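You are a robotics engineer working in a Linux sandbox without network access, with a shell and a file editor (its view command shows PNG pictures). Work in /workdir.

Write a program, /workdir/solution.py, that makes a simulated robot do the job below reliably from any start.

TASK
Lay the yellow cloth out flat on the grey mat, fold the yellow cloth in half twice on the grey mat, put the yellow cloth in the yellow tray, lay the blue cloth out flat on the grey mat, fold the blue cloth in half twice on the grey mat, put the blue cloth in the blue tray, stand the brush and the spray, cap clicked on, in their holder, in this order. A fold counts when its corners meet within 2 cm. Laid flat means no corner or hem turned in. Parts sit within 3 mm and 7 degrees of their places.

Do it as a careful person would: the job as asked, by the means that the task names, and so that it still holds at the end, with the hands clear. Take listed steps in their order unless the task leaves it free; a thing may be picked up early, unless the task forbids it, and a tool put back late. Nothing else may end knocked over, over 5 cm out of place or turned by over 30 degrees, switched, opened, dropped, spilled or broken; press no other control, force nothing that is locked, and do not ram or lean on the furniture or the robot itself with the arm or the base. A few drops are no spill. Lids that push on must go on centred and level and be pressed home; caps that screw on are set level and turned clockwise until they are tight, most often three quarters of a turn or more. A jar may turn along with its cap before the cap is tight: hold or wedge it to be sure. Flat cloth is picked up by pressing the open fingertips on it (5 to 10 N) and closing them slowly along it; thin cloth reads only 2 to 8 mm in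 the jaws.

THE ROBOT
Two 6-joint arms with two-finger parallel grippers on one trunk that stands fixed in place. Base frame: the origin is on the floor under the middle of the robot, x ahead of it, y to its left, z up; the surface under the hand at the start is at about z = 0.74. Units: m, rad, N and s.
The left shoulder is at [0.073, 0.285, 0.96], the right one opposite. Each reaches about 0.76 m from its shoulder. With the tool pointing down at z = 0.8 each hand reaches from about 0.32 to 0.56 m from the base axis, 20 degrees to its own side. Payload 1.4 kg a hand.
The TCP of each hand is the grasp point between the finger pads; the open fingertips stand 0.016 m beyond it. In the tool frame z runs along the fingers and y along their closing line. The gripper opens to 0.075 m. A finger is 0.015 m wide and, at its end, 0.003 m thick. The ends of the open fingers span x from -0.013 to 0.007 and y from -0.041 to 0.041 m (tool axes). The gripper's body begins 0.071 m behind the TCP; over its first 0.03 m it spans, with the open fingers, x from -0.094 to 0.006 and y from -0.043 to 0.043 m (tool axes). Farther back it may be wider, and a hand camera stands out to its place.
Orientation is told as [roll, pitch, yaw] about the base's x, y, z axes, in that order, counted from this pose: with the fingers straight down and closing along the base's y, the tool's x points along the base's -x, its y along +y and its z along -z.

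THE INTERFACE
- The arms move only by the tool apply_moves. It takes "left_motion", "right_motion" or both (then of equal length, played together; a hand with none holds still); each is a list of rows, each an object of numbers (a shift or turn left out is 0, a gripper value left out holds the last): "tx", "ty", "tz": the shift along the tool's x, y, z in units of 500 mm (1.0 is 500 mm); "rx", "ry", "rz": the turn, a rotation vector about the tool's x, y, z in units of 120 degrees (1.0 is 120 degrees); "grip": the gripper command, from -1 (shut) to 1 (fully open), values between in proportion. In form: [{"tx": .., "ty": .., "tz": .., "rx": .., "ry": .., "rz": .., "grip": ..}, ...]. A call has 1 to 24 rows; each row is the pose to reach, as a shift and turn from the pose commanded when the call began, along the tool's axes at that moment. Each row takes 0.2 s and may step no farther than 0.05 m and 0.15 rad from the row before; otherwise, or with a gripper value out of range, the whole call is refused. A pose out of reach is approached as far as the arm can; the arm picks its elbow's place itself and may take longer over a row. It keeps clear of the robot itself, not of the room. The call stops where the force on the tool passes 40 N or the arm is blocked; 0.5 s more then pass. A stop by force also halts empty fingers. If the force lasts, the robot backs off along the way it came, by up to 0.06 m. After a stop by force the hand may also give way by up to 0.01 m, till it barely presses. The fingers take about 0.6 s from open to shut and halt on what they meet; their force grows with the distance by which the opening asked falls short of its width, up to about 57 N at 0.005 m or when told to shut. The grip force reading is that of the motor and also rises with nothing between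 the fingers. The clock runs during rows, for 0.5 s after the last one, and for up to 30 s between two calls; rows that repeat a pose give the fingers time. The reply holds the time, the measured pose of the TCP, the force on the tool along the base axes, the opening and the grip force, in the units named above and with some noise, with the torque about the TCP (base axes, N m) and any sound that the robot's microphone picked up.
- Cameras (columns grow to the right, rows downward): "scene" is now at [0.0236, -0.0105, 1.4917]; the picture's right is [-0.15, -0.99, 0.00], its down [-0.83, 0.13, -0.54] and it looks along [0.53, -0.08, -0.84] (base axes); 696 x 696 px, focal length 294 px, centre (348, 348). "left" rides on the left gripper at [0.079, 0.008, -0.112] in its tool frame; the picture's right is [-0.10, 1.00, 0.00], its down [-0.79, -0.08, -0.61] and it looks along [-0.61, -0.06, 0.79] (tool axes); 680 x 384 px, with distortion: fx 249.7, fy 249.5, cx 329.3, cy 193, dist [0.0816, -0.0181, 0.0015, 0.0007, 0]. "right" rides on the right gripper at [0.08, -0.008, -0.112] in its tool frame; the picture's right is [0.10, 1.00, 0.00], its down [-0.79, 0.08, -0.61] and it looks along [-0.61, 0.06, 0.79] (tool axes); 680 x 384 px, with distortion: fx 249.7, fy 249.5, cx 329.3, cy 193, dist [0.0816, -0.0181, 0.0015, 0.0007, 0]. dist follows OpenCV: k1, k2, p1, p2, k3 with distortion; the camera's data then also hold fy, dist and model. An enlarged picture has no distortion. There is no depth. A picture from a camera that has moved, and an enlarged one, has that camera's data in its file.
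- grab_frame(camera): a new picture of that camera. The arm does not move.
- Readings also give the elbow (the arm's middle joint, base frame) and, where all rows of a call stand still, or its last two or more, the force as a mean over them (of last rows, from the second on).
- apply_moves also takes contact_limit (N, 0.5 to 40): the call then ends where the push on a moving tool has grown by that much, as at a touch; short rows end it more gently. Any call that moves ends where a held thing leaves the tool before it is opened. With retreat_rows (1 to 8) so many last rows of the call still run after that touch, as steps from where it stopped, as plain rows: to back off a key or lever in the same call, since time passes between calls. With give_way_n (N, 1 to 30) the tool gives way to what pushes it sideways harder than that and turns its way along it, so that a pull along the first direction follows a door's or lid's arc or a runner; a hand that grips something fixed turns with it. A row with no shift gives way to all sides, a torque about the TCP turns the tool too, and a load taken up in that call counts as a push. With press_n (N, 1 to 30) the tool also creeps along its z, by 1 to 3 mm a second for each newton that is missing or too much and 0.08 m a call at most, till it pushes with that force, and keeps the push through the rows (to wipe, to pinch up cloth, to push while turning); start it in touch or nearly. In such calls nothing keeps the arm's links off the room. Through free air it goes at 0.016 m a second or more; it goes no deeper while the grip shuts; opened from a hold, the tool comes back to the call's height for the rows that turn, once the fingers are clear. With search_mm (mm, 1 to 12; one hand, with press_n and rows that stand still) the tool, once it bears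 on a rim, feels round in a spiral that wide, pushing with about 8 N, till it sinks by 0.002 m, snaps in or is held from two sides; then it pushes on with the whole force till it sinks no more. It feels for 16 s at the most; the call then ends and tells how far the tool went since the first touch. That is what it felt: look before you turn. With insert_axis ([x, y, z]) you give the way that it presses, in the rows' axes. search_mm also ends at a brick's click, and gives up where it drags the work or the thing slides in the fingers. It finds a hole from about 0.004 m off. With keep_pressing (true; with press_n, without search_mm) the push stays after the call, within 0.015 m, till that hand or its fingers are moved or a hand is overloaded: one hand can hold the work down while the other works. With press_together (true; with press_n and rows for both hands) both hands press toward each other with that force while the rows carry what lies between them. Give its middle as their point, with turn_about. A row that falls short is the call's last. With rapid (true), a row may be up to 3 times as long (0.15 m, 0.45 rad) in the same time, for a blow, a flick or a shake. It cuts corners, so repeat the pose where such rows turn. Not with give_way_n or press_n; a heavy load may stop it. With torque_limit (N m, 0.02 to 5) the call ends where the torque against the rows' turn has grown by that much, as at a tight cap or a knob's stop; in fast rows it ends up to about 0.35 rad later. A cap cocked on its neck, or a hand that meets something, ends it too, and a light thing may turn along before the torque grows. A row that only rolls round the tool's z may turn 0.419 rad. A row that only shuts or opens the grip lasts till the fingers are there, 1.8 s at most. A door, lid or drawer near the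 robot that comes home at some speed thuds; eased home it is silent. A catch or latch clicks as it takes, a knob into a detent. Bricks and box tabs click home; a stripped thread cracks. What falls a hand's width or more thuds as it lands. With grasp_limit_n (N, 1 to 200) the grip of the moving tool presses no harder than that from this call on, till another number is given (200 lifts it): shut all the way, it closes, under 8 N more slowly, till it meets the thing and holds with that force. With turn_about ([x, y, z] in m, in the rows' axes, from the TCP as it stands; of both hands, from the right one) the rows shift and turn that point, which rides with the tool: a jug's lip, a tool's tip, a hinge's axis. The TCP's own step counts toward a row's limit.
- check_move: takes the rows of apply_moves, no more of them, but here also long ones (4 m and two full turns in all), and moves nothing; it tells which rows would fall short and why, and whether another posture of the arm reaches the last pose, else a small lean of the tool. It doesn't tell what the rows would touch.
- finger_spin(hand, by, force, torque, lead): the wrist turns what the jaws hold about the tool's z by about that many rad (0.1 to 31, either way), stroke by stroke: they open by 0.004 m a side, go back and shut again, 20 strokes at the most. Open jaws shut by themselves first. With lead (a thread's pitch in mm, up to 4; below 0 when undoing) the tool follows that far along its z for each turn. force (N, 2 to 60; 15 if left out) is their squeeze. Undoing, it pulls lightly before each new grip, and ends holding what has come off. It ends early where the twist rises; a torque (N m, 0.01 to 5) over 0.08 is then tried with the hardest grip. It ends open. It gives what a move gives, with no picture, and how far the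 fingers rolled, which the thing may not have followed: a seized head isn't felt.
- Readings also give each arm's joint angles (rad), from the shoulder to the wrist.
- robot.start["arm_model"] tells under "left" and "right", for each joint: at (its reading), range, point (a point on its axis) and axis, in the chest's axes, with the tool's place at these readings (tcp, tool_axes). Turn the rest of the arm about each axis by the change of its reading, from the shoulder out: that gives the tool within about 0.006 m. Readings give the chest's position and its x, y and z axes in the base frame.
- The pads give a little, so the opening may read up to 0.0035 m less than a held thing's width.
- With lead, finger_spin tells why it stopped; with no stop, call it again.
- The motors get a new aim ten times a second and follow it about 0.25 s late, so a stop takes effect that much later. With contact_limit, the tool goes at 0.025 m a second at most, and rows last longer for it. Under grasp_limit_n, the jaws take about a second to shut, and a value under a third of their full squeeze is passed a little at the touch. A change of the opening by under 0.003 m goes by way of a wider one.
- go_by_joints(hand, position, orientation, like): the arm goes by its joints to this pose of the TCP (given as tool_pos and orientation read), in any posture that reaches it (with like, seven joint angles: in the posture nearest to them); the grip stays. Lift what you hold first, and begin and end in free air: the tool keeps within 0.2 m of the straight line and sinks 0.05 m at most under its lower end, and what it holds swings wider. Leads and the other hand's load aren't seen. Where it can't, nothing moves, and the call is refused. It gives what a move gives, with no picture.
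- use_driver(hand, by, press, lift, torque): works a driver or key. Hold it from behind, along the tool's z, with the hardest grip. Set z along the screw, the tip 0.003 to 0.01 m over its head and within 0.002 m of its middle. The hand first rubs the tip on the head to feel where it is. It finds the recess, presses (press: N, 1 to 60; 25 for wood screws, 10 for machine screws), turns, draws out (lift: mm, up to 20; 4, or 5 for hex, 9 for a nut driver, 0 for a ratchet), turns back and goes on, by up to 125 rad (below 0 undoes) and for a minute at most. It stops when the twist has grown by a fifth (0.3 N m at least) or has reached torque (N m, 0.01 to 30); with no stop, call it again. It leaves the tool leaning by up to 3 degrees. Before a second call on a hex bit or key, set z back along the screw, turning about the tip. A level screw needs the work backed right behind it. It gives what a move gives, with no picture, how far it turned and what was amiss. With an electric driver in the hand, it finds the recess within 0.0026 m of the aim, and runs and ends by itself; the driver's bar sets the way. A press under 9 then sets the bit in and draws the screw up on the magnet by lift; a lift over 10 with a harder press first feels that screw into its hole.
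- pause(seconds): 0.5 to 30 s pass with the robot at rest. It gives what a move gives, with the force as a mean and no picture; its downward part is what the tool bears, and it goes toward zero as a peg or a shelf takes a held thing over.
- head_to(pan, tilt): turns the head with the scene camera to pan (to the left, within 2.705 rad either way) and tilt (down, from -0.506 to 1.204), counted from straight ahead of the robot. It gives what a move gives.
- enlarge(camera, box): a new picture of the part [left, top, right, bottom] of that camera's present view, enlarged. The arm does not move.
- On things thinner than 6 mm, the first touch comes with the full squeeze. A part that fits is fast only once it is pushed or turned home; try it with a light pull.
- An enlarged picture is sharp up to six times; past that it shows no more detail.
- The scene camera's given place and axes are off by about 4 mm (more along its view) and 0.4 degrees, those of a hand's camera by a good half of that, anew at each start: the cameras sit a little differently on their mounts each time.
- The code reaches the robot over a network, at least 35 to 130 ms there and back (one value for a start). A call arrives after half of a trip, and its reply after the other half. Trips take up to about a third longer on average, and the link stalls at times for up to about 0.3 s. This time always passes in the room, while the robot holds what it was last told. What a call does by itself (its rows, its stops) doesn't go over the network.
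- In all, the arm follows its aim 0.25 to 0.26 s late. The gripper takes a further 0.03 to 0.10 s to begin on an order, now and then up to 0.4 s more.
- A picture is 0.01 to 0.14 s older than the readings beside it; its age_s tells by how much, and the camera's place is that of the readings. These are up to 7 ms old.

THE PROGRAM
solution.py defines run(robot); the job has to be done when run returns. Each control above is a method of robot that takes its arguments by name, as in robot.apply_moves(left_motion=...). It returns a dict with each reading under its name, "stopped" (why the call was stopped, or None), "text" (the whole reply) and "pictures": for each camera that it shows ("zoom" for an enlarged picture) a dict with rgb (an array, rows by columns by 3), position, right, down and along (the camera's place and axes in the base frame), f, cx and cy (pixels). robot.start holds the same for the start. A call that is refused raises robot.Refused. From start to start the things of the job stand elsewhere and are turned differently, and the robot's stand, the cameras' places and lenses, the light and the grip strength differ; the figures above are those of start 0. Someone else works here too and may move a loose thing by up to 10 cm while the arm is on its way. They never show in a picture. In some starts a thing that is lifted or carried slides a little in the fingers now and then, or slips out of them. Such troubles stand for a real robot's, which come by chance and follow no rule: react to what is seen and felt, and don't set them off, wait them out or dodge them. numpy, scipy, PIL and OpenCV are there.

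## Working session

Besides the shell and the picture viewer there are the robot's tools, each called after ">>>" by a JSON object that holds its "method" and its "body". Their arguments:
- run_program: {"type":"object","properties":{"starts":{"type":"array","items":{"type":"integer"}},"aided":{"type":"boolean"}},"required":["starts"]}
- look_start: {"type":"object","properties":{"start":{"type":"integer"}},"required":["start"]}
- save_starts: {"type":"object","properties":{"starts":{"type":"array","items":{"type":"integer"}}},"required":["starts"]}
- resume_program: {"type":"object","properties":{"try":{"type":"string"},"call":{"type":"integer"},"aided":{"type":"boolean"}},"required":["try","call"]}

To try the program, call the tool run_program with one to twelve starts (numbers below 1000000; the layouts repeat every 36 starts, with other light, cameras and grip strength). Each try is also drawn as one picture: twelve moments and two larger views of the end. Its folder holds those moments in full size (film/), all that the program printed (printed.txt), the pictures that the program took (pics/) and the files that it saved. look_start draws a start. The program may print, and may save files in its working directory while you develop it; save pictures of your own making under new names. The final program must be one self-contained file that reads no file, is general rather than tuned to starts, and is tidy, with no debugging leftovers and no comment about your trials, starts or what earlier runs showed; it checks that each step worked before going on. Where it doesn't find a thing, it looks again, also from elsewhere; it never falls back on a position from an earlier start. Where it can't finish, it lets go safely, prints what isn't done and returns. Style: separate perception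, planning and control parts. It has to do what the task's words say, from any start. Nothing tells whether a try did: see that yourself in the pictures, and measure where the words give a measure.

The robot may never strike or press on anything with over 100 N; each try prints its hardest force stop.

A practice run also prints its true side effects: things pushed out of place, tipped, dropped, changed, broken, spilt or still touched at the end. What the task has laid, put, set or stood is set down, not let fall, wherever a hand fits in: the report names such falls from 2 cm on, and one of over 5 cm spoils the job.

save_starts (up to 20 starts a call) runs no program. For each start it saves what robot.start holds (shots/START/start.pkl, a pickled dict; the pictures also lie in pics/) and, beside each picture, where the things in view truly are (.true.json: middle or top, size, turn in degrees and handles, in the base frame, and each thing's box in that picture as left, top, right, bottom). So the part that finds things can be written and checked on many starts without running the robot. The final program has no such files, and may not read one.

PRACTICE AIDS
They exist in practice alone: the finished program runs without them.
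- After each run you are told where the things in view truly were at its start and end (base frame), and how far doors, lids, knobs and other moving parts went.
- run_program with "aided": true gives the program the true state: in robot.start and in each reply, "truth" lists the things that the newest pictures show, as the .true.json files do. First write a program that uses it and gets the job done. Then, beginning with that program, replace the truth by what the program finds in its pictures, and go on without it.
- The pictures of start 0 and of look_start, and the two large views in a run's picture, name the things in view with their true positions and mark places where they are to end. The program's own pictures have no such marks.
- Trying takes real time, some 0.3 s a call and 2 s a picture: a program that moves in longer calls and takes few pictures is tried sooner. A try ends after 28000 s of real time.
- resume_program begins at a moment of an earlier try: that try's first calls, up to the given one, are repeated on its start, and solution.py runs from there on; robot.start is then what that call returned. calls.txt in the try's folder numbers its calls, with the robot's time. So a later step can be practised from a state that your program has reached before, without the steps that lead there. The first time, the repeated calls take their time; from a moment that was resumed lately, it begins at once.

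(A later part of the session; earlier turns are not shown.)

```bash
cd /workdir && cat src/45_clothplan.py
```

```text
# ----------------------------------------------------------------------------
# Planning: spreading, folding and stowing a cloth
# ----------------------------------------------------------------------------

HEM_INSET = 0.009  # of the outer fingertip from both hems at a corner
DEEP_INSET = 0.024  # the same where a lower layer is to be left lying
TAUT = 0.012  # how much farther apart than the hem is long the soft arms are told to go
DRAG_HEIGHT, LIFT_HEIGHT, UNHOOK_HEIGHT, STOW_HEIGHT = 0.055, 0.27, 0.14, 0.05
UNHOOK_LENGTH = 0.16
WIPE_HEIGHT = 0.0045  # of the wiping finger at the end of its stroke
STOW_ROLL = 0.03  # lowers the finger that slides along the mat
STOW_BEND = 0.27  # of the way into the tray from its diagonal, by which the trailing cloth lags
FOLD_INSET, DOUBLE_INSET = 0.014, 0.022  # of a fold's pinch from an edge, and from two loose hems
FOLD_BIAS = 0.005  # by which the first fold's lower half is made longer, so that the second fold's pinch takes it
FOLD_ANGLES = np.radians([60, 70, 80, 120, 110, 100, 50, 90])  # at which the first fold is laid down, the best first
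DOUBLE_OPENING = 0.042
RAMPS = (1.0, 0.55)  # shares of the full run-up for a shallow touchdown


@dataclass
class Carry:
    """A pinch by one or both hands, and the way they then go."""
    pinches: dict
    way: list  # poses per hand, step by step
    onward: np.ndarray  # the direction in which the cloth is laid down


@dataclass
class Hang(Carry):
    """A carry with the cloth taut between the hands; its way down is planned once the gap between them is known."""
    yaws: dict
    end: np.ndarray  # where the middle between the hands ends
    length: float  # of the cloth below the hands
    gap: float  # between the hands
    ramp: float  # how much of the run-up for a shallow touchdown there is room for
    flipped: bool = False  # whether the cloth is laid on its other face

    def stations(self, gap):
        """The way down: the tail meets the table at a shallow angle, so that it is drawn out and not tucked under."""
        steps = [(self.length + 0.03 + 0.06 * self.ramp, self.length + 0.035),
                 (self.length + 0.02 + 0.055 * self.ramp, self.length + 0.006),
                 (self.length + 0.005 * self.ramp, self.length - 0.022), (0.075, 0.06)]
        return [(self.end - self.onward * short, height, gap, 0.0) for short, height in steps]


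@dataclass
class Slide:
    """Shut fingertips that press on the cloth and shift it."""
    pinches: dict
    shifts: dict


def pair_way(room, stations, yaws, leans):
    """Both hands' poses along stations of (middle, height, gap, turn), or None."""
    way = []
    for middle, height, gap, turn in stations:
        points = {hand: at(middle + SIDE[hand] * gap / 2 * along(np.pi / 2 + turn), height) for hand in HANDS}
        holds = pair_of_holds(room, points, {hand: yaws[hand] + turn for hand in HANDS},
                              {hand: leans[hand] * along(yaws[hand] + turn) for hand in HANDS})
        if holds is None:
            return None
        way.append({hand: hold.pose() for hand, hold in holds.items()})
    halfway = ({hand: a[hand].towards(b[hand], 0.5) for hand in HANDS} for a, b in zip(way, way[1:]))
    return way if all(map(room.apart, halfway)) else None


def rising(start, end, count=3):
    """Stations from one to the other that gain their height and their gap early."""
    return [tuple(a + (min(1.0, 1.5 * share) if k in (1, 2) else share) * (b - a) for k, (a, b) in enumerate(zip(start, end)))
            for share in np.linspace(0, 1, count + 1)]


def station_of(pinches, height):
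    across = pinches["left"].place - pinches["right"].place
    return (pinches["left"].place + pinches["right"].place) / 2, height, norm(across), wrap(heading(across) - np.pi / 2)


def flat_places(mat):
    """Where a flat cloth is best laid: on the mat, or else near it."""
    y = np.clip(0.0, mat.middle[1] - 0.012, mat.middle[1] + 0.012)
    return [np.array([mat.middle[0] + x, y]) for x in (-0.005, -0.02, 0.012, -0.035, 0.03, 0.055, -0.06, 0.08)]


def hem_pinches(room, cloth, hem, way, inset):
    """Pinches at the hem's ends, for laying it away from the robot (way 1) or toward it (-1), and their cost; or None."""
    ends, ways = (dict(zip(HANDS, pair[::-int(way)])) for pair in (hem.ends, hem.ways))
    if abs(wrap(heading(ends["left"] - ends["right"]) - np.pi / 2)) > 1.75:
        return None
    options = {}
    for hand in HANDS:
        best, inward = heading(ways[hand]), way * SIDE[hand] * -left_of(ways[hand])
        target = ends[hand] + inset * ways[hand] + (inset + PINCH_OPENING / 2) * inward
        options[hand] = pinch_options(room, hand, cloth, target, best + np.add.outer([0, np.pi], [-0.5, -0.25, 0, 0.25, 0.5]).ravel(),
                                      lambda yaw: 8 * wrap(yaw - best, np.pi) ** 2 + 1.7 * (np.cos(yaw - best) < 0))
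    pair = pair_of_pinches(room, options)
    return pair and (*pair, {hand: wrap(pair[1][hand].yaw - heading(ways[hand]) - SIDE[hand] * np.pi / 2) for hand in HANDS})


def spreading(room, hand, inner, yaw, onward):
    """Ways to open the jaws on the table while the inner finger stays at this place."""
    anchor = -np.sign(left_of(along(yaw)) @ onward)
    end = inner - anchor * PINCH_OPENING / 2 * left_of(along(yaw))
    rows = leaning_pinches(room, hand, [inner - 0.035 * onward, end], yaw, anchor=anchor)
    return [row[-1] for row in rows if abs(row[-1].yaw - yaw) < 1e-6]


def plain_way_down(room, hang, gap):
    """The way down, with this gap, to where the jaws just open; or None."""
    return pair_way(room, hang.stations(gap) + [(hang.end, 0.012, gap, 0.0)], hang.yaws, dict.fromkeys(HANDS, 0.1))


def plan_laying(room, hang, gap):
    """The way down with this gap between the hands, and the pinches (if any) that are undone at its end; or None."""
    if hang.flipped:
        way = plain_way_down(room, hang, gap)
        return way and (way, {})
    spreads = [spreading(room, hand, hang.end + [0, SIDE[hand] * gap / 2], hang.yaws[hand], hang.onward) for hand in HANDS]
    spread = next((dict(zip(HANDS, pair)) for pair in itertools.product(*spreads)
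                   if room.apart({hand: pinch.pose(0, 0) for hand, pinch in zip(HANDS, pair)})), None)
    way = spread and pair_way(room, hang.stations(gap), hang.yaws, {hand: spread[hand].lean for hand in HANDS})
    return way and (way, spread)


def plan_hang(room, cloth, hem, flipped=False):
    """Lift the cloth by the ends of this hem and lay it down on the mat. Returns the cost and the plan, or None."""
    plans, inset = [], HEM_INSET if cloth.area > 0.6 * CLOTH_SIDE ** 2 else DEEP_INSET
    length, gap = CLOTH_SIDE - inset - PINCH_OPENING, min(CLOTH_SIDE, hem.length + 0.04) - 2 * inset
    for way in (1.0, -1.0):
        pair = hem_pinches(room, cloth, hem, -way if flipped else way, inset)
        for ramp, (rank, target) in itertools.product(RAMPS, enumerate(flat_places(room.mat))) if pair else ():
            cost, pinches, yaws = pair
            onward, start = np.array([way, 0.0]), station_of(pinches, 0.04)
            hang = Hang(pinches, [], onward, yaws, target + onward * (length - CLOTH_SIDE / 2), length, gap, ramp, flipped)
            laying = plan_laying(room, hang, gap)
            hang.way = laying and pair_way(room, rising(start, hang.stations(gap + TAUT)[0]), yaws,
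                                           {hand: laying[1][hand].lean if laying[1] else 0.1 for hand in HANDS})
            if hang.way:
                plans.append((cost + 0.1 * rank + 2 * (1 - ramp) + 0.3 * abs(start[3]), hang))
                break
    return min(plans, key=lambda plan: plan[0], default=None)


def plan_span(room, cloth, tips):
    """Lift a tangled cloth by two far tips, draw it taut between them and lay it down; or None."""
    places = sorted((cloth.within(tip, 0.036) for tip in tips), key=lambda place: -place[1])
    options = {}
    for hand, place, other in zip(HANDS, places, places[::-1]):
        turns = (0.0, 0.4, -0.4, 0.8, -0.8, 1.2, -1.2, np.pi)
        options[hand] = sorted(((abs(turn) + 2 * (pinch.lean - 0.1) ** 2, pinch) for turn in turns
                                for pinch, in leaning_pinches(room, hand, [place], heading(other - place) + turn)),
                               key=lambda option: option[0])
    pair = pair_of_pinches(room, options)
    for target, way in itertools.product(flat_places(room.mat), (1.0, -1.0)) if pair else ():
        start, onward = station_of(pair[1], 0.04), np.array([way, 0.0])
        yaws = {hand: pinch.yaw - start[3] for hand, pinch in pair[1].items()}
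        hang = Hang(pair[1], [], onward, yaws, target + 0.06 * onward, 0.175, start[2], 0.5)
        hang.way = plain_way_down(room, hang, hang.gap) and pair_way(room, rising(start, hang.stations(hang.gap)[0]), yaws,
                                                               dict.fromkeys(HANDS, 0.1))
        if hang.way:
            return hang
    return None


def plan_drag(room, hand, cloth, corner, end, height):
    """Draw the cloth by a corner to this place, at first so high; or None."""
    onward, best = unit(end - corner.place), heading(corner.inward) + np.pi / 2
    turn = wrap(heading(onward) - heading(-corner.inward))
    options = pinch_options(room, hand, cloth, corner.place,
                            [best + more + half for more in (-0.6, -0.3, 0, 0.3, 0.6) for half in (0, np.pi)],
                            lambda yaw: 2 * wrap(yaw - best, np.pi) ** 2, NARROW_OPENING)
    for _, pinch in options[:8]:
        route = [(pinch.place, DRAG_HEIGHT, 0.0), (end - 0.02 * onward, DRAG_HEIGHT, turn), (end, 0.012, turn)]
        if height > DRAG_HEIGHT:
            route[1:1] = [(end - onward * (height - 0.04), height, turn), (end - onward * (height - 0.08), height - 0.06, turn)]
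        holds = [reachable_hold(room, hand, at(place, z), pinch.yaw + more) for place, z, more in route]
        if all(holds) and all(room.way_in({hand: pose}) is not None for pose in (pinch.pose(0.04), holds[-1].pose())):
            return Carry({hand: pinch}, [{hand: pose} for pose in (pinch.pose(0.03), *(hold.pose() for hold in holds))], onward)
    return None


def plan_unhook(room, cloth, tray):
    """Lift the cloth straight up beside a tray that it lies on, and set it down nearer to the mat; or None."""
    hand, rim = "left" if tray.middle[1] > room.mat.middle[1] else "right", contact(cloth, tray)
    away = unit(turned(np.sign(tray.offset(rim)) * (abs(tray.offset(rim)) > 0.9 * abs(tray.offset(rim)).max()), tray.yaw))
    onward, bearing = unit(0.5 * away + unit(room.mat.place([-0.06, 0.0]) - rim)), azimuth(room, hand, rim)
    options = pinch_options(room, hand, cloth, rim + 0.025 * away, bearing + np.arange(-1.6, 1.7, 0.4), lambda yaw: 0.2 * abs(yaw - bearing))
    for _, pinch in options[:8]:
        end = pinch.place + UNHOOK_LENGTH * onward
        route = [(pinch.place, UNHOOK_HEIGHT), (end - 0.02 * onward, UNHOOK_HEIGHT), (end, 0.02)]
        holds = [reachable_hold(room, hand, at(place, z), pinch.yaw) for place, z in route]
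        if all(holds) and all(room.way_in({hand: pose}) is not None for pose in (pinch.pose(0.04), holds[-1].pose())):
            return Carry({hand: pinch}, [{hand: hold.pose()} for hold in holds], onward)
    return None


def sweeps(cloth, end, things):
    """Whether the cloth would be drawn over one of these places on its way."""
    hull = cv2.convexHull(np.vstack([cloth.outline[::5], end]).astype(np.float32))
    return any(cv2.pointPolygonTest(hull, (float(x), float(y)), True) > -0.008 for x, y in things)


def plan_opening_drag(room, cloth, things, height, shunned):
    """The drag onto the mat that is likeliest to open the cloth, rather not by a corner at the shunned places; or None."""
    options = []
    for corner in cloth.corners:
        merit = 0.5 * corner.quality + 0.2 * (2.2 - corner.angle) - sum(norm(corner.place - place) < 0.04 for place in shunned)
        for offset in itertools.product(np.arange(-0.12, 0.13, 0.04), repeat=2):
            end = room.mat.place(offset)
            way = unit(end - corner.place)
            if norm(end - corner.place) > 0.08 and corner.angle < 2.3:
                fitness = 1.5 * abs(way[1]) if height > DRAG_HEIGHT else unit(corner.place - cloth.middle) @ way
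                cost = 6 * norm(end - 0.17 * way - room.mat.middle) - fitness - merit
                options.append((cost + sweeps(cloth, end, things), corner, end))
    tried = []
    for _, corner, end in sorted(options, key=lambda option: option[0]):
        for hand in sorted(HANDS, key=lambda hand: -SIDE[hand] * (corner.place[1] + end[1] / 2)):
            base = room.arms[hand].base[:2]
            if max(norm(end - base), norm(corner.place - base) - 0.04) < 0.6 and tried.count((corner.index, hand)) < 4:
                tried.append((corner.index, hand))
                plan = plan_drag(room, hand, cloth, corner, end, height)
                if plan:
                    return plan
    return None


def plan_slide(room, spots, shifts):
    """Both hands' fingertips on these two spots, to go on by these shifts; or None."""
    plans = []
    for order in ((0, 1), (1, 0)):
        if spots[order[0]][1] < spots[order[1]][1] - 0.06:
            continue
        options = {hand: [] for hand in HANDS}
        for (hand, k), turn in itertools.product(zip(HANDS, order), (0, -0.5, 0.5, -1.0, 1.0)):
            yaw = azimuth(room, hand, spots[k]) + turn
            place = spots[k] + 0.004 * along(yaw)
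            options[hand] += [(2 * (pinch.lean - 0.15) ** 2 + 0.2 * abs(turn), pinch) for pinch, _ in
                              leaning_pinches(room, hand, [place, place + shifts[k]], yaw, opening=0.0) if pinch.lean > 0.05]
        pair = pair_of_pinches(room, {hand: sorted(found, key=lambda option: option[0]) for hand, found in options.items()})
        moves = {hand: shifts[k] for hand, k in zip(HANDS, order)}
        if pair and room.apart({hand: pinch.pose().moved(np.r_[moves[hand], 0.0]) for hand, pinch in pair[1].items()}):
            plans.append((pair[0], Slide(pair[1], moves)))
    return min(plans, key=lambda plan: plan[0])[1] if plans else None


def spot_within(cloth, start, way):
    """The first place from start along this way that has room for a fingertip on the cloth."""
    places = start + np.outer(np.arange(-0.01, 0.09, 0.001), way)
    return places[(cloth.grid.look_up(cloth.depth, places) > 0.008).argmax()]


def plan_stretch(room, cloth, quad):
    """Pin one end of the shortest side and pull at the other, nearer to the pleat, to draw that out; or None."""
    k = int(quad.lengths.argmin())
    a, b, beyond_b, beyond_a = np.roll(quad.corners, -k, 0)
    if cloth.pleat_share(a, b) > 0.5:
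        a, b, beyond_a, beyond_b = b, a, beyond_b, beyond_a
    for pulled, pinned in ((0.05, 0.05), (0.05, 0.25), (0.25, 0.25), (0.25, 0.5), (0.5, 0.5), (0.05, 0.6), (0.25, 0.9)):
        start, opposite, pin = a + pulled * (beyond_a - a), b + pulled * (beyond_b - b), b + pinned * (beyond_b - b)
        way, missing = unit(start - opposite), CLOTH_SIDE - norm(start - opposite)
        for back in (0.0, 0.06) if missing > 0.003 else ():
            spots = [spot_within(cloth, start, -way), spot_within(cloth, pin + (0.012 + back) * way, way)]
            plan = plan_slide(room, spots, [(missing + 0.006) * way, np.zeros(2)])
            if plan:
                return plan
    return None


def plan_corner_pull(room, cloth, quad, k):
    """Pin the cloth and pull a rumpled corner out along the diagonal; or None."""
    start, way = quad.corners[k], quad.inward(k)
    pull = -(min(quad.corner_gaps[k], 0.03) + 0.006) * way
    plans = (plan_slide(room, [spot_within(cloth, start, way), start + far * turned(way, angle)], [pull, np.zeros(2)])
             for far, angle in ((0.25, 0.0), (0.18, 0.0), (0.2, 0.45), (0.2, -0.45)))
    return next(filter(None, plans), None)


def plan_corner_wipe(room, cloth, quad, k):
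    """A pinch to open along the diagonal, one finger pinning the cloth and the other wiping a turned-up tip out; or None."""
    inset = max(PINCH_OPENING, 2 * quad.corner_gaps[k] + 0.02)
    options, opening = [], min(inset, 0.07)
    for hand, half, turn in itertools.product(HANDS, (1, -1), (0.0, 0.35, -0.35)):
        way = turned(quad.inward(k), turn)
        pinned = quad.corners[k] + inset * way
        rows = leaning_pinches(room, hand, [pinned, pinned - opening / 2 * way], heading(way) - half * np.pi / 2,
                               opening=opening, anchor=half, roll=-half * WIPE_HEIGHT / opening)
        options += [(abs(wrap(pinch.yaw - azimuth(room, hand, pinned))) + 2 * abs(pinch.lean - 0.1) + 4 * abs(turn), hand, pinch)
                    for _, pinch in rows]
    plans = ({hand: pinch} for _, hand, pinch in sorted(options, key=lambda option: option[0])[:6]
             if room.way_in({hand: pinch.pose(0.04, 0.0)}) is not None)
    return next(plans, None)


def skew_of(quad, mat):
    return wrap(heading(quad.midpoints[0] - quad.midpoints[2]) - mat.yaw, np.pi / 2)


def plan_shift(room, cloth, quad):
    """Draw the spread cloth toward the mat's middle, and square with it, by the two corners that lead; or None."""
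    way = flat_places(room.mat)[0] - quad.middle
    k = quad.facing(way)
    ends = [(quad.corners[j], quad.inward(j)) for j in (k, (k + 1) % 4)]
    for share, inset in itertools.product((1.0, 0.5), (0.0, 0.2)):
        shift, turn = share * unit(way) * min(norm(way), 0.09), -share * np.clip(skew_of(quad, room.mat), -0.3, 0.3)
        spots = [spot_within(cloth, corner + inset * (other - corner), inward) for (corner, inward), (other, _) in zip(ends, ends[::-1])]
        plan = plan_slide(room, spots, [quad.middle + shift + turned(spot - quad.middle, turn) - spot for spot in spots])
        if plan:
            return plan
    return None


def fold_pinches(room, ends, doubled):
    """Pinches that close across the line between these ends, the second being the open one if doubled; or None."""
    line, opening = unit(ends[0] - ends[1]), DOUBLE_OPENING if doubled else NARROW_OPENING
    places = sorted([ends[0] - FOLD_INSET * line, ends[1] + (DOUBLE_INSET if doubled else FOLD_INSET) * line],
                    key=lambda place: -place[1])
    options = {hand: sorted(((2 * (pinch.lean - 0.15) ** 2, pinch) for pinch, in
                             leaning_pinches(room, hand, [place], heading(other - place), opening=opening)),
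                            key=lambda option: option[0])
               for hand, place, other in zip(HANDS, places, places[::-1])}
    pair = pair_of_pinches(room, options)
    return pair and pair[1]


def plan_fold(room, pinches, target, onward, ramp):
    """Lift a cloth double by pinches on its middle line and lay it down with its middle at target; or None."""
    start, pleat = station_of(pinches, 0.03), pinches["left"].opening / 2
    gap, turn = start[2] + 0.003, start[3] + wrap(heading(onward) - start[3], np.pi)
    length = CLOTH_SIDE / 2 - pleat
    end = target + onward * (length - CLOTH_SIDE / 4)
    steps = [(length + 0.11 * ramp, length + 0.02), (length + 0.015 + 0.05 * ramp, length + 0.003), (length + 0.02, length - 0.015),
             (length / 2 + 0.03, length / 2), (0.055, 0.03), (0.016, 0.026), (0.0, 0.009),
             (-0.004, 0.013), (-pleat - 0.008, 0.014)]  # the open jaws topple the pleat, clear of the upper layer
    stations = [(end - onward * short, height, gap, turn) for short, height in steps]
    yaws, leans = ({hand: value(pinch) for hand, pinch in pinches.items()}
                   for value in (lambda pinch: pinch.yaw - start[3], lambda pinch: pinch.lean))
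    way = (pair_way(room, stations[:1], yaws, leans) and pair_way(room, stations[-1:], yaws, leans)
           and pair_way(room, rising((start[0], length + 0.025, gap, start[3]), stations[0], 2) + stations[1:], yaws, leans))
    return way and Carry(pinches, [{hand: pinch.pose(0.03) for hand, pinch in pinches.items()}] + way, onward)


def fold_places(mat, onward, length):
    """Places on the mat for the middle of a folded cloth, so long, whose fold leads onward; the best in reach first."""
    free = MAT_HALF - 0.012 - CLOTH_SIDE * abs(onward) / 4 - length * abs(onward[::-1]) / 2
    places = [mat.place(free * share) for share in itertools.product((-1, -0.5, 0, 0.5, 1), repeat=2)]
    return sorted(places, key=lambda place: norm(place - [0.42, 0.0]))


def plan_first_fold(room, cloth, quad, side):
    """Fold the flat cloth and lay it turned so that both hands can take it for the second fold; or None."""
    far_left, near_left, near_right, far_right = np.roll(quad.corners, -quad.facing(np.array([0.0, 1.0])), 0)
    ends = np.array([cloth.halfway(near_left, far_left), cloth.halfway(near_right, far_right)])
    ahead = left_of(unit(ends[1] - ends[0]))
    pairs = {lower: fold_pinches(room, ends - lower * FOLD_BIAS * ahead, False) for lower in (1, -1)}
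    for way, ramp, angle in itertools.product((side, -side), RAMPS, FOLD_ANGLES):
        onward, places = along(way * angle), []
        pinches = pairs[1 if onward @ ahead > 0 else -1]
        for place in fold_places(room.mat, onward, CLOTH_SIDE) if pinches else ():
            places += [place] * all(norm(place - other) > 0.017 for other in places)
        for target in places[:5]:
            plan = plan_fold(room, pinches, target, onward, ramp)
            second = target + np.outer([1, -1], onward) * CLOTH_SIDE / 4
            if plan and all(fold_pinches(room, second + [shift, 0], True) for shift in (0.008, -0.008)):
                return plan
    return None


def plan_second_fold(room, spine, hem, tray):
    """Fold the once-folded cloth across, and lay it so that it can be drawn to the tray by its closed corner; or None."""
    pinches = fold_pinches(room, [spine, hem], True)
    side, closed = np.sign(tray.middle[1] - room.mat.middle[1]), np.sign(spine[1] - hem[1]) * np.pi / 4
    for ramp, angle in itertools.product(RAMPS, side * np.radians([45, 60, 25, 10, -10]) - closed) if pinches else ():
        outward = along(angle + closed)
        places = fold_places(room.mat, along(angle), CLOTH_SIDE / 2)
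        for target in sorted(places, key=lambda place: norm(place - room.mat.place([-0.04, 0.05 * side]))):
            plan = plan_fold(room, pinches, target, along(angle), ramp)
            if plan and plan_stow(room, target + (CLOTH_SIDE / 8 ** 0.5 + 0.008) * outward, -outward, tray):
                return plan
    return None


def plan_stow(room, corner, inward, tray):
    """Gather the folded cloth's closed corner from outside, and draw it over the rim and along the tray's diagonal; or None."""
    hand = "left" if tray.middle[1] > room.mat.middle[1] else "right"
    diagonal = max((unit(turned(c, tray.yaw)) for c in SQUARE), key=lambda way: way @ unit(tray.middle - corner - 0.1 * inward))
    onward = turned(diagonal, STOW_BEND * np.sign(wrap(heading(diagonal) - heading(tray.middle - corner))))
    held, turn = PINCH_OPENING - 0.008, wrap(heading(onward) - heading(-inward))
    end = tray.middle + diagonal * (CLOTH_SIDE / 8 ** 0.5 - held + 0.008)
    yaws = heading(inward) + np.array([1, -1]) * np.pi / 2
    for yaw in sorted(yaws, key=lambda yaw: abs(wrap(yaw - azimuth(room, hand, corner)))):
        anchor = np.sign(left_of(along(yaw)) @ inward)
        place = corner + (held - PINCH_OPENING / 2) * inward + 0.002 * along(yaw)
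        for pinch, in leaning_pinches(room, hand, [place], yaw, anchor=anchor, roll=anchor * STOW_ROLL)[:3]:
            start = pinch.pose(0.03, 0.0).tip[:2]
            route = [(start - 0.015 * inward, STOW_HEIGHT, 0.0), (end - 0.17 * onward, STOW_HEIGHT, turn),
                     (end - 0.08 * onward, STOW_HEIGHT, turn), (end - 0.015 * onward, 0.034, turn), (end, TRAY_FLOOR + 0.008, turn)]
            if (start - route[1][0]) @ onward > 0:
                del route[1]
            holds = [reachable_hold(room, hand, at(place, z), pinch.yaw + more) for place, z, more in route]
            if all(holds) and room.way_in({hand: pinch.pose(0.04)}) is not None:
                return Carry({hand: pinch}, [{hand: hold.pose()} for hold in holds], onward)
    return None
```

```bash
cd /workdir && cat src/30_cloth.py; cat dev/e23.py; cat dev/dbg.py
```

```text
# ----------------------------------------------------------------------------
# Perception: trays and cloths
# ----------------------------------------------------------------------------

COLOURS = {"yellow": (24, 122), "blue": (106, 95)}  # hue, least saturation
TRAY_HALF, TRAY_RIM, TRAY_FLOOR = 0.088, 0.02, 0.004
CLOTH_SIDE, CLOTH_HEIGHT = 0.25, 0.002
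SPREAD_AREA = 0.044
SHARP = 0.25  # the least squareness of a free corner


def colour_mask(view, colour):
    hue, least = COLOURS[colour]
    hsv = cv2.cvtColor(cv2.GaussianBlur(view.rgb, (0, 0), 0.7), cv2.COLOR_RGB2HSV).astype(np.float32)
    return ((abs(wrap(hsv[..., 0] - hue, 180)) < 11) & (hsv[..., 1] > least) & (hsv[..., 2] > 25)).astype(np.uint8)


def hull_mask(view, points):
    hull = cv2.convexHull(np.round(view.project(points) * 8).astype(np.int32))
    return cv2.fillConvexPoly(np.zeros(view.rgb.shape[:2], np.uint8), hull, 1, shift=3)


def tray_box(tray, margin=0.0):
    return [at(place, height) for place in tray.place(SQUARE * (TRAY_HALF + margin)) for height in (0.0, TRAY_RIM)]


def find_tray(view, colour):
    """The square of this colour that has a tray's size, or None."""
    mask = colour_mask(view, colour).astype(np.float32)
    grid = Grid(view.on_level(np.array(mask.shape[::-1]) / 2), 0.45, 0.003)
    top = view.sample(mask, grid.points(TRAY_RIM / 2))
    size, best = int(2 * TRAY_HALF / grid.step), (0.0, None)
    for yaw in np.radians(np.arange(-45, 45, 5)):
        turn = cv2.getRotationMatrix2D(tuple((np.array(top.shape) - 1) / 2), -np.degrees(yaw), 1.0)
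        upright = cv2.warpAffine(top, turn, top.shape)
        inside, near, far = (cv2.blur(upright, (n, n)) * n * n for n in (size - 2, size + 4, size + 10))
        score = 3 * inside / (size - 2) ** 2 - 2 - (far - near) / (12 * size + 84)
        row, column = np.unravel_index(score.argmax(), score.shape)
        pixel = cv2.invertAffineTransform(turn) @ [column, row, 1]
        best = max(best, (score.max(), Square(grid.place(pixel), yaw)), key=lambda pair: pair[0])
    return refine_tray(view, mask, best[1]) if best[0] > 0.35 else None


def tray_is_at(view, colour, tray):
    return colour_mask(view, colour)[hull_mask(view, tray_box(tray, -0.003)) > 0].mean() > 0.95


def refine_tray(view, mask, tray):
    """Fit the tray's silhouette to the mask's border."""
    inner = cv2.distanceTransform(mask.astype(np.uint8), cv2.DIST_L2, 5)
    distance = cv2.distanceTransform(1 - mask.astype(np.uint8), cv2.DIST_L2, 5) - inner
    shares = np.linspace(0.12, 0.88, 15)[:, None]

    def gaps(x):
        square, points = Square(x[:2], x[2]), []
        corners = square.place(SQUARE * TRAY_HALF)
        for a, b in zip(corners, np.roll(corners, -1, 0)):
            faces_camera = left_of(b - a) @ (view.pose.p[:2] - a) < 0
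            points += [at(place, 0.002 if faces_camera else TRAY_RIM) for place in a + shares * (b - a)]
        return ndimage.map_coordinates(distance, view.project(points).T[::-1], order=1, mode="nearest")

    x = least_squares(gaps, [*tray.middle, tray.yaw], loss="cauchy", f_scale=2.0, x_scale=[0.01, 0.01, 0.1]).x
    return Square(x[:2], x[2])


def resampled(loop, step=0.001):
    closed = np.vstack([loop, loop[:1]])
    length = np.r_[0, np.cumsum(np.linalg.norm(np.diff(closed, axis=0), axis=1))]
    marks = np.arange(0, length[-1], step)
    return np.stack([np.interp(marks, length, closed[:, k]) for k in (0, 1)], 1)


def signed_area(loop):
    return 0.5 * float(np.sum(loop[:, 0] * np.roll(loop[:, 1], -1) - loop[:, 1] * np.roll(loop[:, 0], -1)))


@dataclass
class Corner:
    """A sharp turn of a cloth's outline, which runs counterclockwise."""
    place: np.ndarray
    index: int
    edges: np.ndarray  # directions of the outline's two arms: the one before, the one after
    angle: float
    square: float  # near 1 for a sharp right angle
    quality: float  # near 1 if it also lies flat and single

    @property
    def inward(self):
        return unit(self.edges.sum(0))


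@dataclass
class Hem:
    """A stretch of the outline that may be a hem between two corners."""
    ends: np.ndarray
    ways: np.ndarray  # its direction from each end
    length: float
    score: float  # above 0 for a likely one


class Cloth:
    """A cloth as one picture shows it, laid onto the table's plane."""

    def __init__(self, view, mask, hidden, height):
        self.view, self.mask, self.height = view, mask, height
        contour = max(cv2.findContours(mask, cv2.RETR_EXTERNAL, cv2.CHAIN_APPROX_NONE)[0], key=len)[:, 0]
        contour = ndimage.gaussian_filter1d(contour.astype(float), 1.0, axis=0, mode="wrap")
        outline = resampled(view.on_level(contour, height)[:, :2])
        self.outline = outline if signed_area(outline) > 0 else outline[::-1]
        self.area = signed_area(self.outline)
        self.grid = Grid((outline.min(0) + outline.max(0)) / 2, np.ptp(outline, axis=0) / 2 + 0.02, 0.001)
        self.filled = cv2.fillPoly(np.zeros(self.grid.shape, np.uint8),
                                   [np.round(self.grid.pixel(outline)).astype(np.int32)], 1)
        self.depth = cv2.distanceTransform(self.filled, cv2.DIST_L2, 5) * self.grid.step
        self.middle = self.grid.place(np.argwhere(self.filled).mean(0)[::-1])
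        self.top = view.sample(view.rgb, self.grid.points(height))
        self.creases = self._creases()
        pixels = np.round(view.project([at(place, height) for place in self.outline])).astype(int)
        pixels = np.clip(pixels, 0, np.array(mask.shape[::-1]) - 1)
        self.cut = cv2.dilate(hidden, np.ones((9, 9), np.uint8))[pixels[:, 1], pixels[:, 0]] > 0
        self.corners = self._corners()

    def _creases(self):
        """The steepness of the shading within the outline, in shares of the brightness per millimetre."""
        inside = (self.depth > 0.0025).astype(np.float32)
        light = np.log(self.top.max(-1).astype(np.float32) + 5)
        smooth = cv2.GaussianBlur(light * inside, (0, 0), 1.5) / (cv2.GaussianBlur(inside, (0, 0), 1.5) + 1e-6)
        return np.hypot(*np.gradient(smooth)) * inside

    def stretch(self, index, first, last):
        return self.outline[np.arange(index + first, index + last, np.sign(last - first)) % len(self.outline)]

    def _angles(self, span):
        before, after = (np.roll(self.outline, k, 0) - self.outline for k in (span, -span))
        return (np.arctan2(*before.T[::-1]) - np.arctan2(*after.T[::-1])) % (2 * np.pi)

    def _corners(self):
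        sharp, wide = self._angles(9), self._angles(30)
        turn = sharp + self._angles(18)
        peaks = (turn == ndimage.minimum_filter1d(turn, 21, mode="wrap")) & (np.minimum(sharp, wide + 0.2) < 2.5)
        corners = []
        for index in np.nonzero(peaks & ~ndimage.maximum_filter1d(self.cut, 21, mode="wrap"))[0]:
            arms = [self.stretch(index, 3 * way, 22 * way) for way in (-1, 1)]
            edges = np.array([unit(arm[-7:].mean(0) - arm[:7].mean(0)) for arm in arms])
            angle = (heading(edges[0]) - heading(edges[1])) % (2 * np.pi)
            place = self.outline[index]
            if 0.5 < angle < 2.4:
                normals = np.array([left_of(edge) for edge in edges])
                meeting = np.linalg.solve(normals, [n @ arm.mean(0) for n, arm in zip(normals, arms)])
                place = meeting if norm(meeting - place) < 0.005 else place
            shape = np.array([(sharp[index] - 1.68) / 0.3, (angle - np.pi / 2) / 0.25, (wide[index] - np.pi / 2) / 0.35])
            near = (np.linalg.norm(self.grid.points()[..., :2] - place, axis=-1) < 0.04) & (self.depth > 0.003)
            creased = np.percentile(self.creases[near], 92) if near.any() else 1.0
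            square = float(np.exp(-shape @ shape / 4))
            corners.append(Corner(place, int(index), edges, angle, square, square / (1 + (creased / 0.03) ** 2)))
        return corners

    def hems(self):
        """Stretches between two corners, scored by how long, straight and smooth they are."""
        hems = []
        for a, b in itertools.permutations([corner for corner in self.corners if corner.angle < 2.6], 2):
            count, chord, line = (b.index - a.index) % len(self.outline), norm(b.place - a.place), unit(b.place - a.place)
            if not 0.12 < chord < CLOTH_SIDE + 0.018 or not 100 < count < 330:
                continue
            points = self.stretch(a.index, 0, count)
            insets = (points - a.place) @ left_of(line)
            band = points[count // 8:-count // 8:2, None] + np.outer([0.004, 0.008, 0.014, 0.022], left_of(line))
            rough = np.minimum(self.grid.look_up(self.creases, band), 0.05).mean()
            length = min(CLOTH_SIDE, chord + 0.6 * (count / 1000 - chord) * (insets.min() > -0.015))
            ends = sum(0.6 * c.square + 0.3 * c.quality - 0.5 * max(0.0, c.angle - 1.9) for c in (a, b))
            score = 8 * (length - CLOTH_SIDE) + 25 * insets.min() - 6 * insets.max() - 50 * rough + ends
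            ways = np.array([unit(points[55] - points[8]), unit(points[-55] - points[-8])])
            hems.append(Hem(np.array([a.place, b.place]), ways, length, float(score)))
        return hems

    def within(self, place, distance):
        """The middle of what lies of the cloth at this distance from a place on its outline."""
        places = self.grid.place(np.argwhere(self.filled)[:, ::-1])
        return places[np.argsort(abs(np.linalg.norm(places - place, axis=1) - distance))[:150]].mean(0)

    def pleat_share(self, start, end):
        """How far along this side of the cloth, as a share, its shading is the roughest."""
        shares, inward = np.linspace(0.08, 0.92, 40), left_of(unit(end - start))
        inward = inward * np.sign(inward @ (self.middle - start))
        places = start + shares[:, None, None] * (end - start) + np.array([0.02, 0.04, 0.06, 0.08])[:, None] * inward
        weights = self.grid.look_up(self.creases, places).mean(1) ** 2 + 1e-9
        return float(weights @ shares / weights.sum())

    def halfway(self, start, end):
        """The middle of a side, counting the length that a ripple takes up."""
        hidden = max(0.0, CLOTH_SIDE + 0.004 - norm(end - start))
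        return (start + end) / 2 + unit(end - start) * hidden / 2 * np.clip((self.pleat_share(start, end) - 0.5) / 0.15, -1, 1)

    def tip(self, place):
        """The sharp, free corner at this place, or None."""
        tips = [corner for corner in self.corners if norm(corner.place - place) < 0.016 and corner.square > SHARP]
        return max(tips, key=lambda corner: corner.square, default=None)


class Quad:
    """Four straight hems fitted to a cloth's outline, counterclockwise."""

    def __init__(self, cloth):
        outline = cloth.outline
        corners = cv2.boxPoints(cv2.minAreaRect(outline.astype(np.float32))).astype(float)
        corners = corners if signed_area(corners) > 0 else corners[::-1]
        for _ in range(3):
            shares, insets = self._measure(corners, outline)
            lines = []
            for k, start in enumerate(corners):
                mine = (abs(insets).argmin(0) == k) & (abs(shares[k] - 0.5) < 0.4)
                points = outline[mine] if mine.sum() > 10 else np.array([start, corners[(k + 1) % 4]])
                line = cv2.fitLine((1000 * points).astype(np.float32), cv2.DIST_HUBER, 0, 0.01, 0.01).ravel()
                lines.append([*left_of(line[:2]), left_of(line[:2]) @ line[2:] / 1000])
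            pairs = np.stack([np.roll(lines, 1, 0), lines], 1)
            if abs(np.linalg.det(pairs[..., :2])).min() < 0.5:
                break
            corners = np.linalg.solve(pairs[..., :2], pairs[..., 2:])[..., 0]
        shares, insets = self._measure(corners, outline)
        self.corners, self.middle = corners, corners.mean(0)
        self.lengths = np.linalg.norm(np.roll(corners, -1, 0) - corners, axis=1)
        self.midpoints = (np.roll(corners, -1, 0) + corners) / 2
        self.corner_gaps = np.maximum(np.linalg.norm(outline[:, None] - corners, axis=-1).min(0), 0.0)
        self.hem_gaps = np.array([np.max(abs(insets[k]), initial=0.0,
                                         where=(abs(insets).argmin(0) == k) & (abs(shares[k] - 0.5) < 0.4))
                                  for k in range(4)])

    @staticmethod
    def _measure(corners, points):
        """For each hem and point: how far along the hem it lies, as a share, and how far inside."""
        hems = np.roll(corners, -1, 0) - corners
        offsets = points - corners[:, None]
        lengths = np.linalg.norm(hems, axis=1, keepdims=True) + 1e-9
        return ((offsets * hems[:, None]).sum(-1) / lengths ** 2,
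                (offsets * (hems[:, ::-1] * [-1, 1])[:, None]).sum(-1) / lengths)

    def inward(self, k):
        return unit(unit(self.corners[k - 1] - self.corners[k]) + unit(self.corners[(k + 1) % 4] - self.corners[k]))

    def hem(self, k, cloth):
        """This side as a hem, between the cloth's nearest points to its corners."""
        corners = np.roll(self.corners, -k, 0)[:2]
        way = unit(corners[1] - corners[0])
        ends = cloth.outline[np.linalg.norm(cloth.outline[:, None] - corners, axis=-1).argmin(0)]
        flaw = self.corner_gaps[k] + self.corner_gaps[(k + 1) % 4] + self.hem_gaps[k]
        return Hem(ends, np.array([way, -way]), min(CLOTH_SIDE, self.lengths[k]), -12 * flaw + 8 * min(0.0, self.lengths[k] - CLOTH_SIDE))

    def facing(self, way):
        """The number of the hem that lies farthest this way."""
        return int(np.argmax([left_of(unit(self.corners[k] - self.corners[(k + 1) % 4])) @ way for k in range(4)]))


def is_spread(cloth, quad):
    """Whether the cloth lies single and four-sided, though it may be pleated or have a tip turned in."""
    return cloth.area > SPREAD_AREA and quad.hem_gaps.max() < 0.022 and 0.17 < quad.lengths.min() and quad.lengths.max() < 0.29


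def has_full_size(cloth, quad):
    """Whether its hems are straight and of their whole length, whatever the tips are like."""
    ends = np.array([cloth.tip(corner).place if cloth.tip(corner) else corner for corner in quad.corners])
    sides = np.linalg.norm(ends - np.roll(ends, 1, 0), axis=1) - CLOTH_SIDE
    return sides.min() > -0.011 and sides.max() < 0.014 and cloth.area > 0.0605 and quad.hem_gaps.max() < 0.009


def is_folded(quad, way, length, width):
    """Whether the outline is a clean rectangle, so long across this way and so wide along it."""
    sides = np.roll(quad.lengths, -quad.facing(way)) - [length, width] * 2
    return sides.min() > -0.012 and sides.max() < 0.019 and quad.corner_gaps.max() < 0.013 and quad.hem_gaps.max() < 0.009


def contact(cloth, tray):
    """The middle of where the cloth lies against the tray's rim or over it; None if it does not."""
    touching = abs(tray.offset(cloth.outline)).max(1) < TRAY_HALF + 0.012
    return cloth.outline[touching].mean(0) if touching.sum() > 8 else None


def overhang(mat, places):
    """How far these places reach beyond the mat."""
    return float(abs(mat.offset(places)).max() - MAT_HALF)


def find_cloth(view, colour, tray=None):
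    """The largest patch of this colour outside its tray, or None."""
    hidden = np.zeros(view.rgb.shape[:2], np.uint8)
    hidden[[0, -1]] = hidden[:, [0, -1]] = 1
    if tray is not None:
        hidden |= hull_mask(view, tray_box(tray, 0.004))
    mask = cv2.morphologyEx(colour_mask(view, colour) & (1 - hidden), cv2.MORPH_OPEN, np.ones((2, 2), np.uint8))
    return largest_patch(view, np.maximum(mask, np.roll(mask, -1, (0, 1))) & colour_mask(view, colour) & (1 - hidden), hidden, CLOTH_HEIGHT)


def find_stowed_cloth(empty, view, colour):
    """The cloth in its tray, by how two like pictures of the tray differ; or None."""
    before, now = (np.log(cv2.GaussianBlur(picture.rgb, (0, 0), 2.0) + 8.0) for picture in (empty, view))
    change = now - before
    change -= np.median(change[colour_mask(view, colour) == 0], axis=0)
    mask = ((np.linalg.norm(change, axis=-1) > 0.075) & (colour_mask(view, colour) > 0)).astype(np.uint8)
    for operation in (cv2.MORPH_CLOSE, cv2.MORPH_OPEN):
        mask = cv2.morphologyEx(mask, operation, np.ones((11, 11), np.uint8))
    return largest_patch(view, mask, np.zeros_like(mask), 2 * TRAY_FLOOR)


def largest_patch(view, mask, hidden, height):
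    count, labels, stats, _ = cv2.connectedComponentsWithStats(mask)
    if count < 2 or stats[1:, cv2.CC_STAT_AREA].max() < 600:
        return None
    return Cloth(view, (labels == 1 + stats[1:, cv2.CC_STAT_AREA].argmax()).astype(np.uint8), hidden, height)


def has_moved(before, now, colour):
    """Whether the later of two like pictures shows this colour where the earlier one does not."""
    new = colour_mask(now, colour) > cv2.dilate(colour_mask(before, colour), np.ones((7, 7), np.uint8))
    return cv2.morphologyEx(new.astype(np.uint8), cv2.MORPH_OPEN, np.ones((3, 3), np.uint8)).sum() > 200


def flap_lengths(view, colour, place, yaw):
    """How far the cloth reaches to either side of a hand that has gathered it at this place on its edge."""
    aside = np.arange(-0.135, 0.136, 0.002)
    strip = place + aside[:, None, None] * left_of(along(yaw)) + np.arange(0.0, 0.026, 0.005)[:, None] * along(yaw)
    points = np.dstack([strip, np.full(strip.shape[:2], TABLE + CLOTH_HEIGHT)])
    covered = view.sample(colour_mask(view, colour), points).mean(1) > 0.4
    return np.array([-aside[covered].min(initial=0.0), aside[covered].max(initial=0.0)])
LIMIT = 420
LANES = {0: ('yellow', 'A'), 2: ('yellow', 'A'), 5: ('yellow', 'C'), 6: ('yellow', 'C'), 9: ('yellow', 'C'), 12: ('yellow', 'A'),
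         1: ('blue', 'A'), 4: ('blue', 'A'), 7: ('blue', 'C'), 8: ('blue', 'C'), 24: ('blue', 'C'), 14: ('blue', 'A')}
def CORNER(job):
    """low close look at the open corner"""
    H = job.hands; q = job.quad; k = int(np.argmin(q.corners @ (job.spine + job.crease))); p = q.corners[k]; h = 'right' if job.side > 0 else 'left'
    for yaw in (heading(q.inward(k)), heading(q.inward(k)) - 0.4 * job.side):
        hold = reachable_hold(job.room, h, at(p + 0.01 * q.inward(k), 0.045), yaw, 0.45 * along(yaw))
        if hold and H.approach({h: hold.pose()}, {h: 0.07}):
            SAVE('corner', ZOOM(H, h, 'corner', (190, 20, 490, 190), (600, 340))); break
    H.park([h])
def DEV_HOOK(job):
    t = job.hands.motion.reply['time_s']
    if job.state == LOOSE and t > LIMIT - 110 and job.cloth.area > 0.058 and job.last[:4] != 'fold': job.state = FLAT; DBG('FORCED flat')
    if job.state == LOOSE and job.last == 'fold1' and t > LIMIT - 150 and job.cloth.area < 0.036 and job.quad.hem_gaps.max() < 0.012: job.state = HALVED; DBG('FORCED halved')
    if job.state == LOOSE and job.last == 'fold2' and job.crease is not None and job.cloth.area < 0.02 and job.quad.hem_gaps.max() < 0.014: job.state = QUARTERED; DBG('FORCED quartered')
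    if job.state == QUARTERED and job.last == 'fold2': CORNER(job)
    if t > LIMIT - 40 * (job.state == LOOSE): raise Failed('time')
    PHOTOS['keep'] = {LOOSE: (), FLAT: ('down',), HALVED: ('lifted', 'down'), QUARTERED: ('closed', 'down')}[job.state]; PHOTOS['air'] = job.state == HALVED
def run(robot):
    global TRAILS, ANGLES
    try:
        no = int(_os.getcwd().split('start')[-1].split('_')[0]); col, fv = LANES[no]
        if fv == 'C': TRAILS = [0.6, 0.0]; ANGLES = [110, 100, 120, 60, 70, 80]
        m, c, room = RESUMED(robot); DBG(LANES[no])
        jobs = {cc: ClothJob(m, c, room, cc, s) for cc, s in (('yellow', 1), ('blue', -1))}
        for j in jobs.values(): j.find_tray()
        ItemJob(m, c, room).look()
        jobs[col].do(); DBG('DONE', NOW(m))
        if m.reply['time_s'] < LIMIT - 100: jobs['blue' if col == 'yellow' else 'yellow'].do(); DBG('DONE', NOW(m))
    except Failed as e: DBG('FAILED', e)
    except Exception:
        import traceback; DBG(traceback.format_exc())

import pickle as _pk, time as _time, os as _os
np.set_printoptions(precision=4, suppress=True, linewidth=200)
_T0 = _time.time()
def DBG(*a):
    with open('log.txt', 'a') as f: print(*a, file=f)
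_N = [0]
def SAVE(name, obj):
    _N[0] += 1
    if isinstance(obj, np.ndarray):
        cv2.imwrite(f'd{_N[0]:03d}_{name}.jpg', obj[..., ::-1] if obj.ndim == 3 else obj, [1, 92])
    else:
        d = {k: ((v.p, v.R) if isinstance(v, Pose) else v) for k, v in obj.__dict__.items()}
        _pk.dump(d, open(f'd{_N[0]:03d}_{name}.pk', 'wb'))
def LOAD(f):
    v = View.__new__(View); d = _pk.load(open(f, 'rb'))
    v.__dict__.update({k: (Pose(*x) if isinstance(x, tuple) else x) for k, x in d.items()}); return v
_call = Motion.call
_CALLS = [0]
def _logged(self, name, **k):
    t0 = self.reply['time_s']; r = _call(self, name, **k); _CALLS[0] += 1
    n = len(k.get('left_motion', k.get('right_motion', [])))
    with open('texts.txt', 'a') as f: print(f'#{_CALLS[0]} {name} rows={n} dt={r.get("time_s", t0) - t0:.1f}', ' | '.join(l for l in r['text'].split('\n') if not any(w in l for w in ('elbow', 'chest', 'torque:', 'head pan', 'orientation'))) if name == 'apply_moves' else '', file=f)
    cut = r.get('stopped') or next((key + ' ' + str(r[key]) for key in r if 'out of reach' in key), None)
    extra = [l for l in r['text'].split('\n') if ('sound' in l or 'leant' in l or 'heard' in l)]
    if cut or extra: DBG('   !', _CALLS[0], name, cut, extra)
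    if 'truth' in r: self.truth = {**getattr(self, 'truth', {}), **{t['name']: t for t in r['truth']}}
    return r
Motion.call = _logged
def NOW(m): return f"[#{_CALLS[0]} t={m.reply['time_s']} real={_time.time()-_T0:.0f}]"
def DRAW(cloth, marks=(), scale=2):
    im = cv2.resize(cloth.top, None, fx=scale, fy=scale, interpolation=cv2.INTER_CUBIC)
    P = lambda p: tuple(int(v) for v in np.round((cloth.grid.pixel(p) + 0.5) * scale - 0.5))
    for c in cloth.corners:
        col = (255, 0, 0) if c.quality > 0.3 else (255, 255, 255)
        cv2.circle(im, P(c.place), 4, col, 1)
        cv2.putText(im, f'{c.quality:.2f}', P(c.place + 0.012 * c.inward), 0, 0.5, col, 1)
    for p in marks: cv2.drawMarker(im, P(p), (255, 0, 255), 1, 12, 2)
    cv2.putText(im, f'A={cloth.area*1e4:.0f}', (2, im.shape[0] - 5), 0, 0.6, (0, 255, 0), 1)
    n = max(im.shape[:2] + (330 * scale,)); out = np.zeros((n, n, 3), np.uint8); out[:im.shape[0], :im.shape[1]] = im
    return out
def STATE(m, hs=('right',)):
    def tipz(h): p = m.pose(h); return round(((p.tip[2] - TABLE) - 0.005 * abs(p.R[2, 0])) * 1e3, 1)
    return ' | '.join(f"{h[0]} {m.pose(h).tip[:2].round(3)} z={tipz(h)} tilt={np.degrees(m.pose(h).R[2,1]):.1f} w={m.width(h)*1e3:.1f} g={m.reply[h+'_gripper_force']:.0f} F={m.force(h).round(0)}" for h in hs) + f" t={m.reply['time_s']} #{_CALLS[0]}"
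_NAMES = {'brush': 'dust brush', 'spray': 'screen spray', 'cap': 'spray cap'}
def TRUTH(hand, b):
    T = getattr(hand.motion, 'truth', {}); t = T.get(_NAMES[b.kind.name])
    if not t or 'grey mat' not in T: return (b.foot - [0, 0, TABLE]).round(4).tolist()
    c = np.array(t['centre']) + np.r_[hand.room.mat.middle - T['grey mat']['top'][:2], 0]
    return f"err{((b.foot + b.axis * t['size'][2] / 2 - c) * 1e3).round(1).tolist()} tilt{t.get('tilt')}"
def SIGHT(hand, view, body, seen, tag='sight'):
    im = view.rgb.copy()
    for b, col in ((body, (0, 255, 0)), (seen, (255, 0, 255))):
        for p in view.project(silhouette(b.kind, b.foot, b.axis, view.pose.p)) if b else (): cv2.circle(im, tuple(np.round(np.clip(p, -9, 999)).astype(int).tolist()), 2, col, -1)
    SAVE(f'{tag}_{body.kind.name}', im); SAVE(f'{tag}_{body.kind.name}', view)
    DBG(' ', tag, body.kind.name, 'expected', TRUTH(hand, body), 'seen', seen and (((seen.foot - body.foot) * 1e3).round(1).tolist(), TRUTH(hand, seen), round(float(likeness(view, item_mask(view, body.kind.colour), body.kind, seen.foot, seen.axis)), 2)))

PHOTOS = {'keep': (), 'air': False}
def SNAP(hands, hs, label):
    if label not in PHOTOS['keep']: return
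    ims = []
    for h in hs:
        im = cv2.resize(hands.cameras.enlarged(h, [235, 75, 435, 188]).rgb, (400, 226), interpolation=cv2.INTER_AREA); im = np.clip(im.astype(np.float32) ** 0.8 * 3.3, 0, 255).astype(np.uint8)
        cv2.putText(im, f'{h[0]} {label} w={hands.motion.width(h)*1e3:.1f}', (3, 216), 0, 0.55, (255, 0, 255), 2); ims.append(im)
    SAVE('snap_' + label, np.vstack(ims))
def AIR(hands):
    if PHOTOS['air']: SAVE('air', hands.cameras.scene([hands.motion.pose(h).tip[:2] for h in HANDS], 0.05, 0.10).rgb)
def SEEN(job, name):
    cl, q = job.cloth, job.quad
    if cl is None: DBG('SEEN', name, None); return
    SAVE(name, cl.view); SAVE(name, DRAW(cl, q.corners))
    tips = [round(max((c.square for c in cl.corners if norm(c.place - k) < 0.016), default=0.0), 1) for k in q.corners]
    DBG('SEEN', job.colour, name, f'd{_N[0]:03d} A={cl.area*1e4:.0f} len', (q.lengths * 1e3).round().astype(int).tolist(), 'cgap', (q.corner_gaps * 1e3).round().astype(int).tolist(), 'hgap', int(q.hem_gaps.max() * 1e3), 'tips', tips, 'over', round(overhang(job.room.mat, cl.outline) * 1e3), NOW(job.hands.motion))
def RESUMED(robot):
    """Motion, cameras and room at a resumed moment, with the start's calibration cached."""
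    no = int(_os.getcwd().split('start')[-1].split('_')[0]); m = Motion(robot); c = Cameras(m); f = f'/workdir/cal/{no}.pk'
    if m.reply['time_s'] > 1:
        for h in HANDS: m.adrift[h] = True; m.resume_command(h)
    if _os.path.exists(f) and m.reply['time_s'] > 1:
        d = _pk.load(open(f, 'rb')); c.head = d['head']; c.correction = Pose(*d['corr']); mat = Square(*d['mat'])
        for h in HANDS: m.arms[h].errors = d[h]
        m.move({h: [parking_pose(h)] for h in HANDS})
        m.call('head_to', pan=c.head[0], tilt=c.head[1]); c.whole('scene')
    else:
        mat = set_up(m, c); d = dict(head=c.head, corr=(c.correction.p, c.correction.R), mat=(mat.middle, mat.yaw), **{h: m.arms[h].errors for h in HANDS})
        _pk.dump(d, open('cal.pk', 'wb'))
    DBG(_os.getcwd(), mat, NOW(m))
    return m, c, Room(m.arms, mat)
def FILM(hands, label, hs=HANDS, box=(170, 0, 510, 192)):
    ims = []
    for h in hs:
        im = cv2.resize(hands.cameras.enlarged(h, box).rgb, (510, 288), interpolation=cv2.INTER_AREA); im = np.clip(im.astype(np.float32) ** 0.8 * 3.3, 0, 255).astype(np.uint8)[::-1, ::-1].copy()
        cv2.putText(im, f'{h[0]} {label} z={(hands.motion.pose(h).tip[2]-TABLE)*1e3:.0f} w={hands.motion.width(h)*1e3:.1f}', (3, 280), 0, 0.6, (255, 0, 255), 2); ims.append(im)
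    SAVE('film_' + label, np.vstack(ims))
def ZOOM(H, h, label, box=(215, 60, 455, 196), size=(420, 238)):
    im = cv2.resize(H.cameras.enlarged(h, box).rgb, size, interpolation=cv2.INTER_AREA); im = np.clip(im.astype(np.float32) ** 0.8 * 3.3, 0, 255).astype(np.uint8)[::-1, ::-1].copy()
    cv2.putText(im, f'{h[0]} {label} z={(H.motion.pose(h).tip[2]-TABLE)*1e3:.0f} w={H.motion.width(h)*1e3:.1f}', (3, size[1] - 8), 0, 0.55, (255, 0, 255), 2); return im
def SHEET(name, ims, cols=4):
    ims = ims + [ims[0] * 0] * (-len(ims) % cols); SAVE(name, np.vstack([np.hstack(ims[k:k + cols]) for k in range(0, len(ims), cols)]))
```

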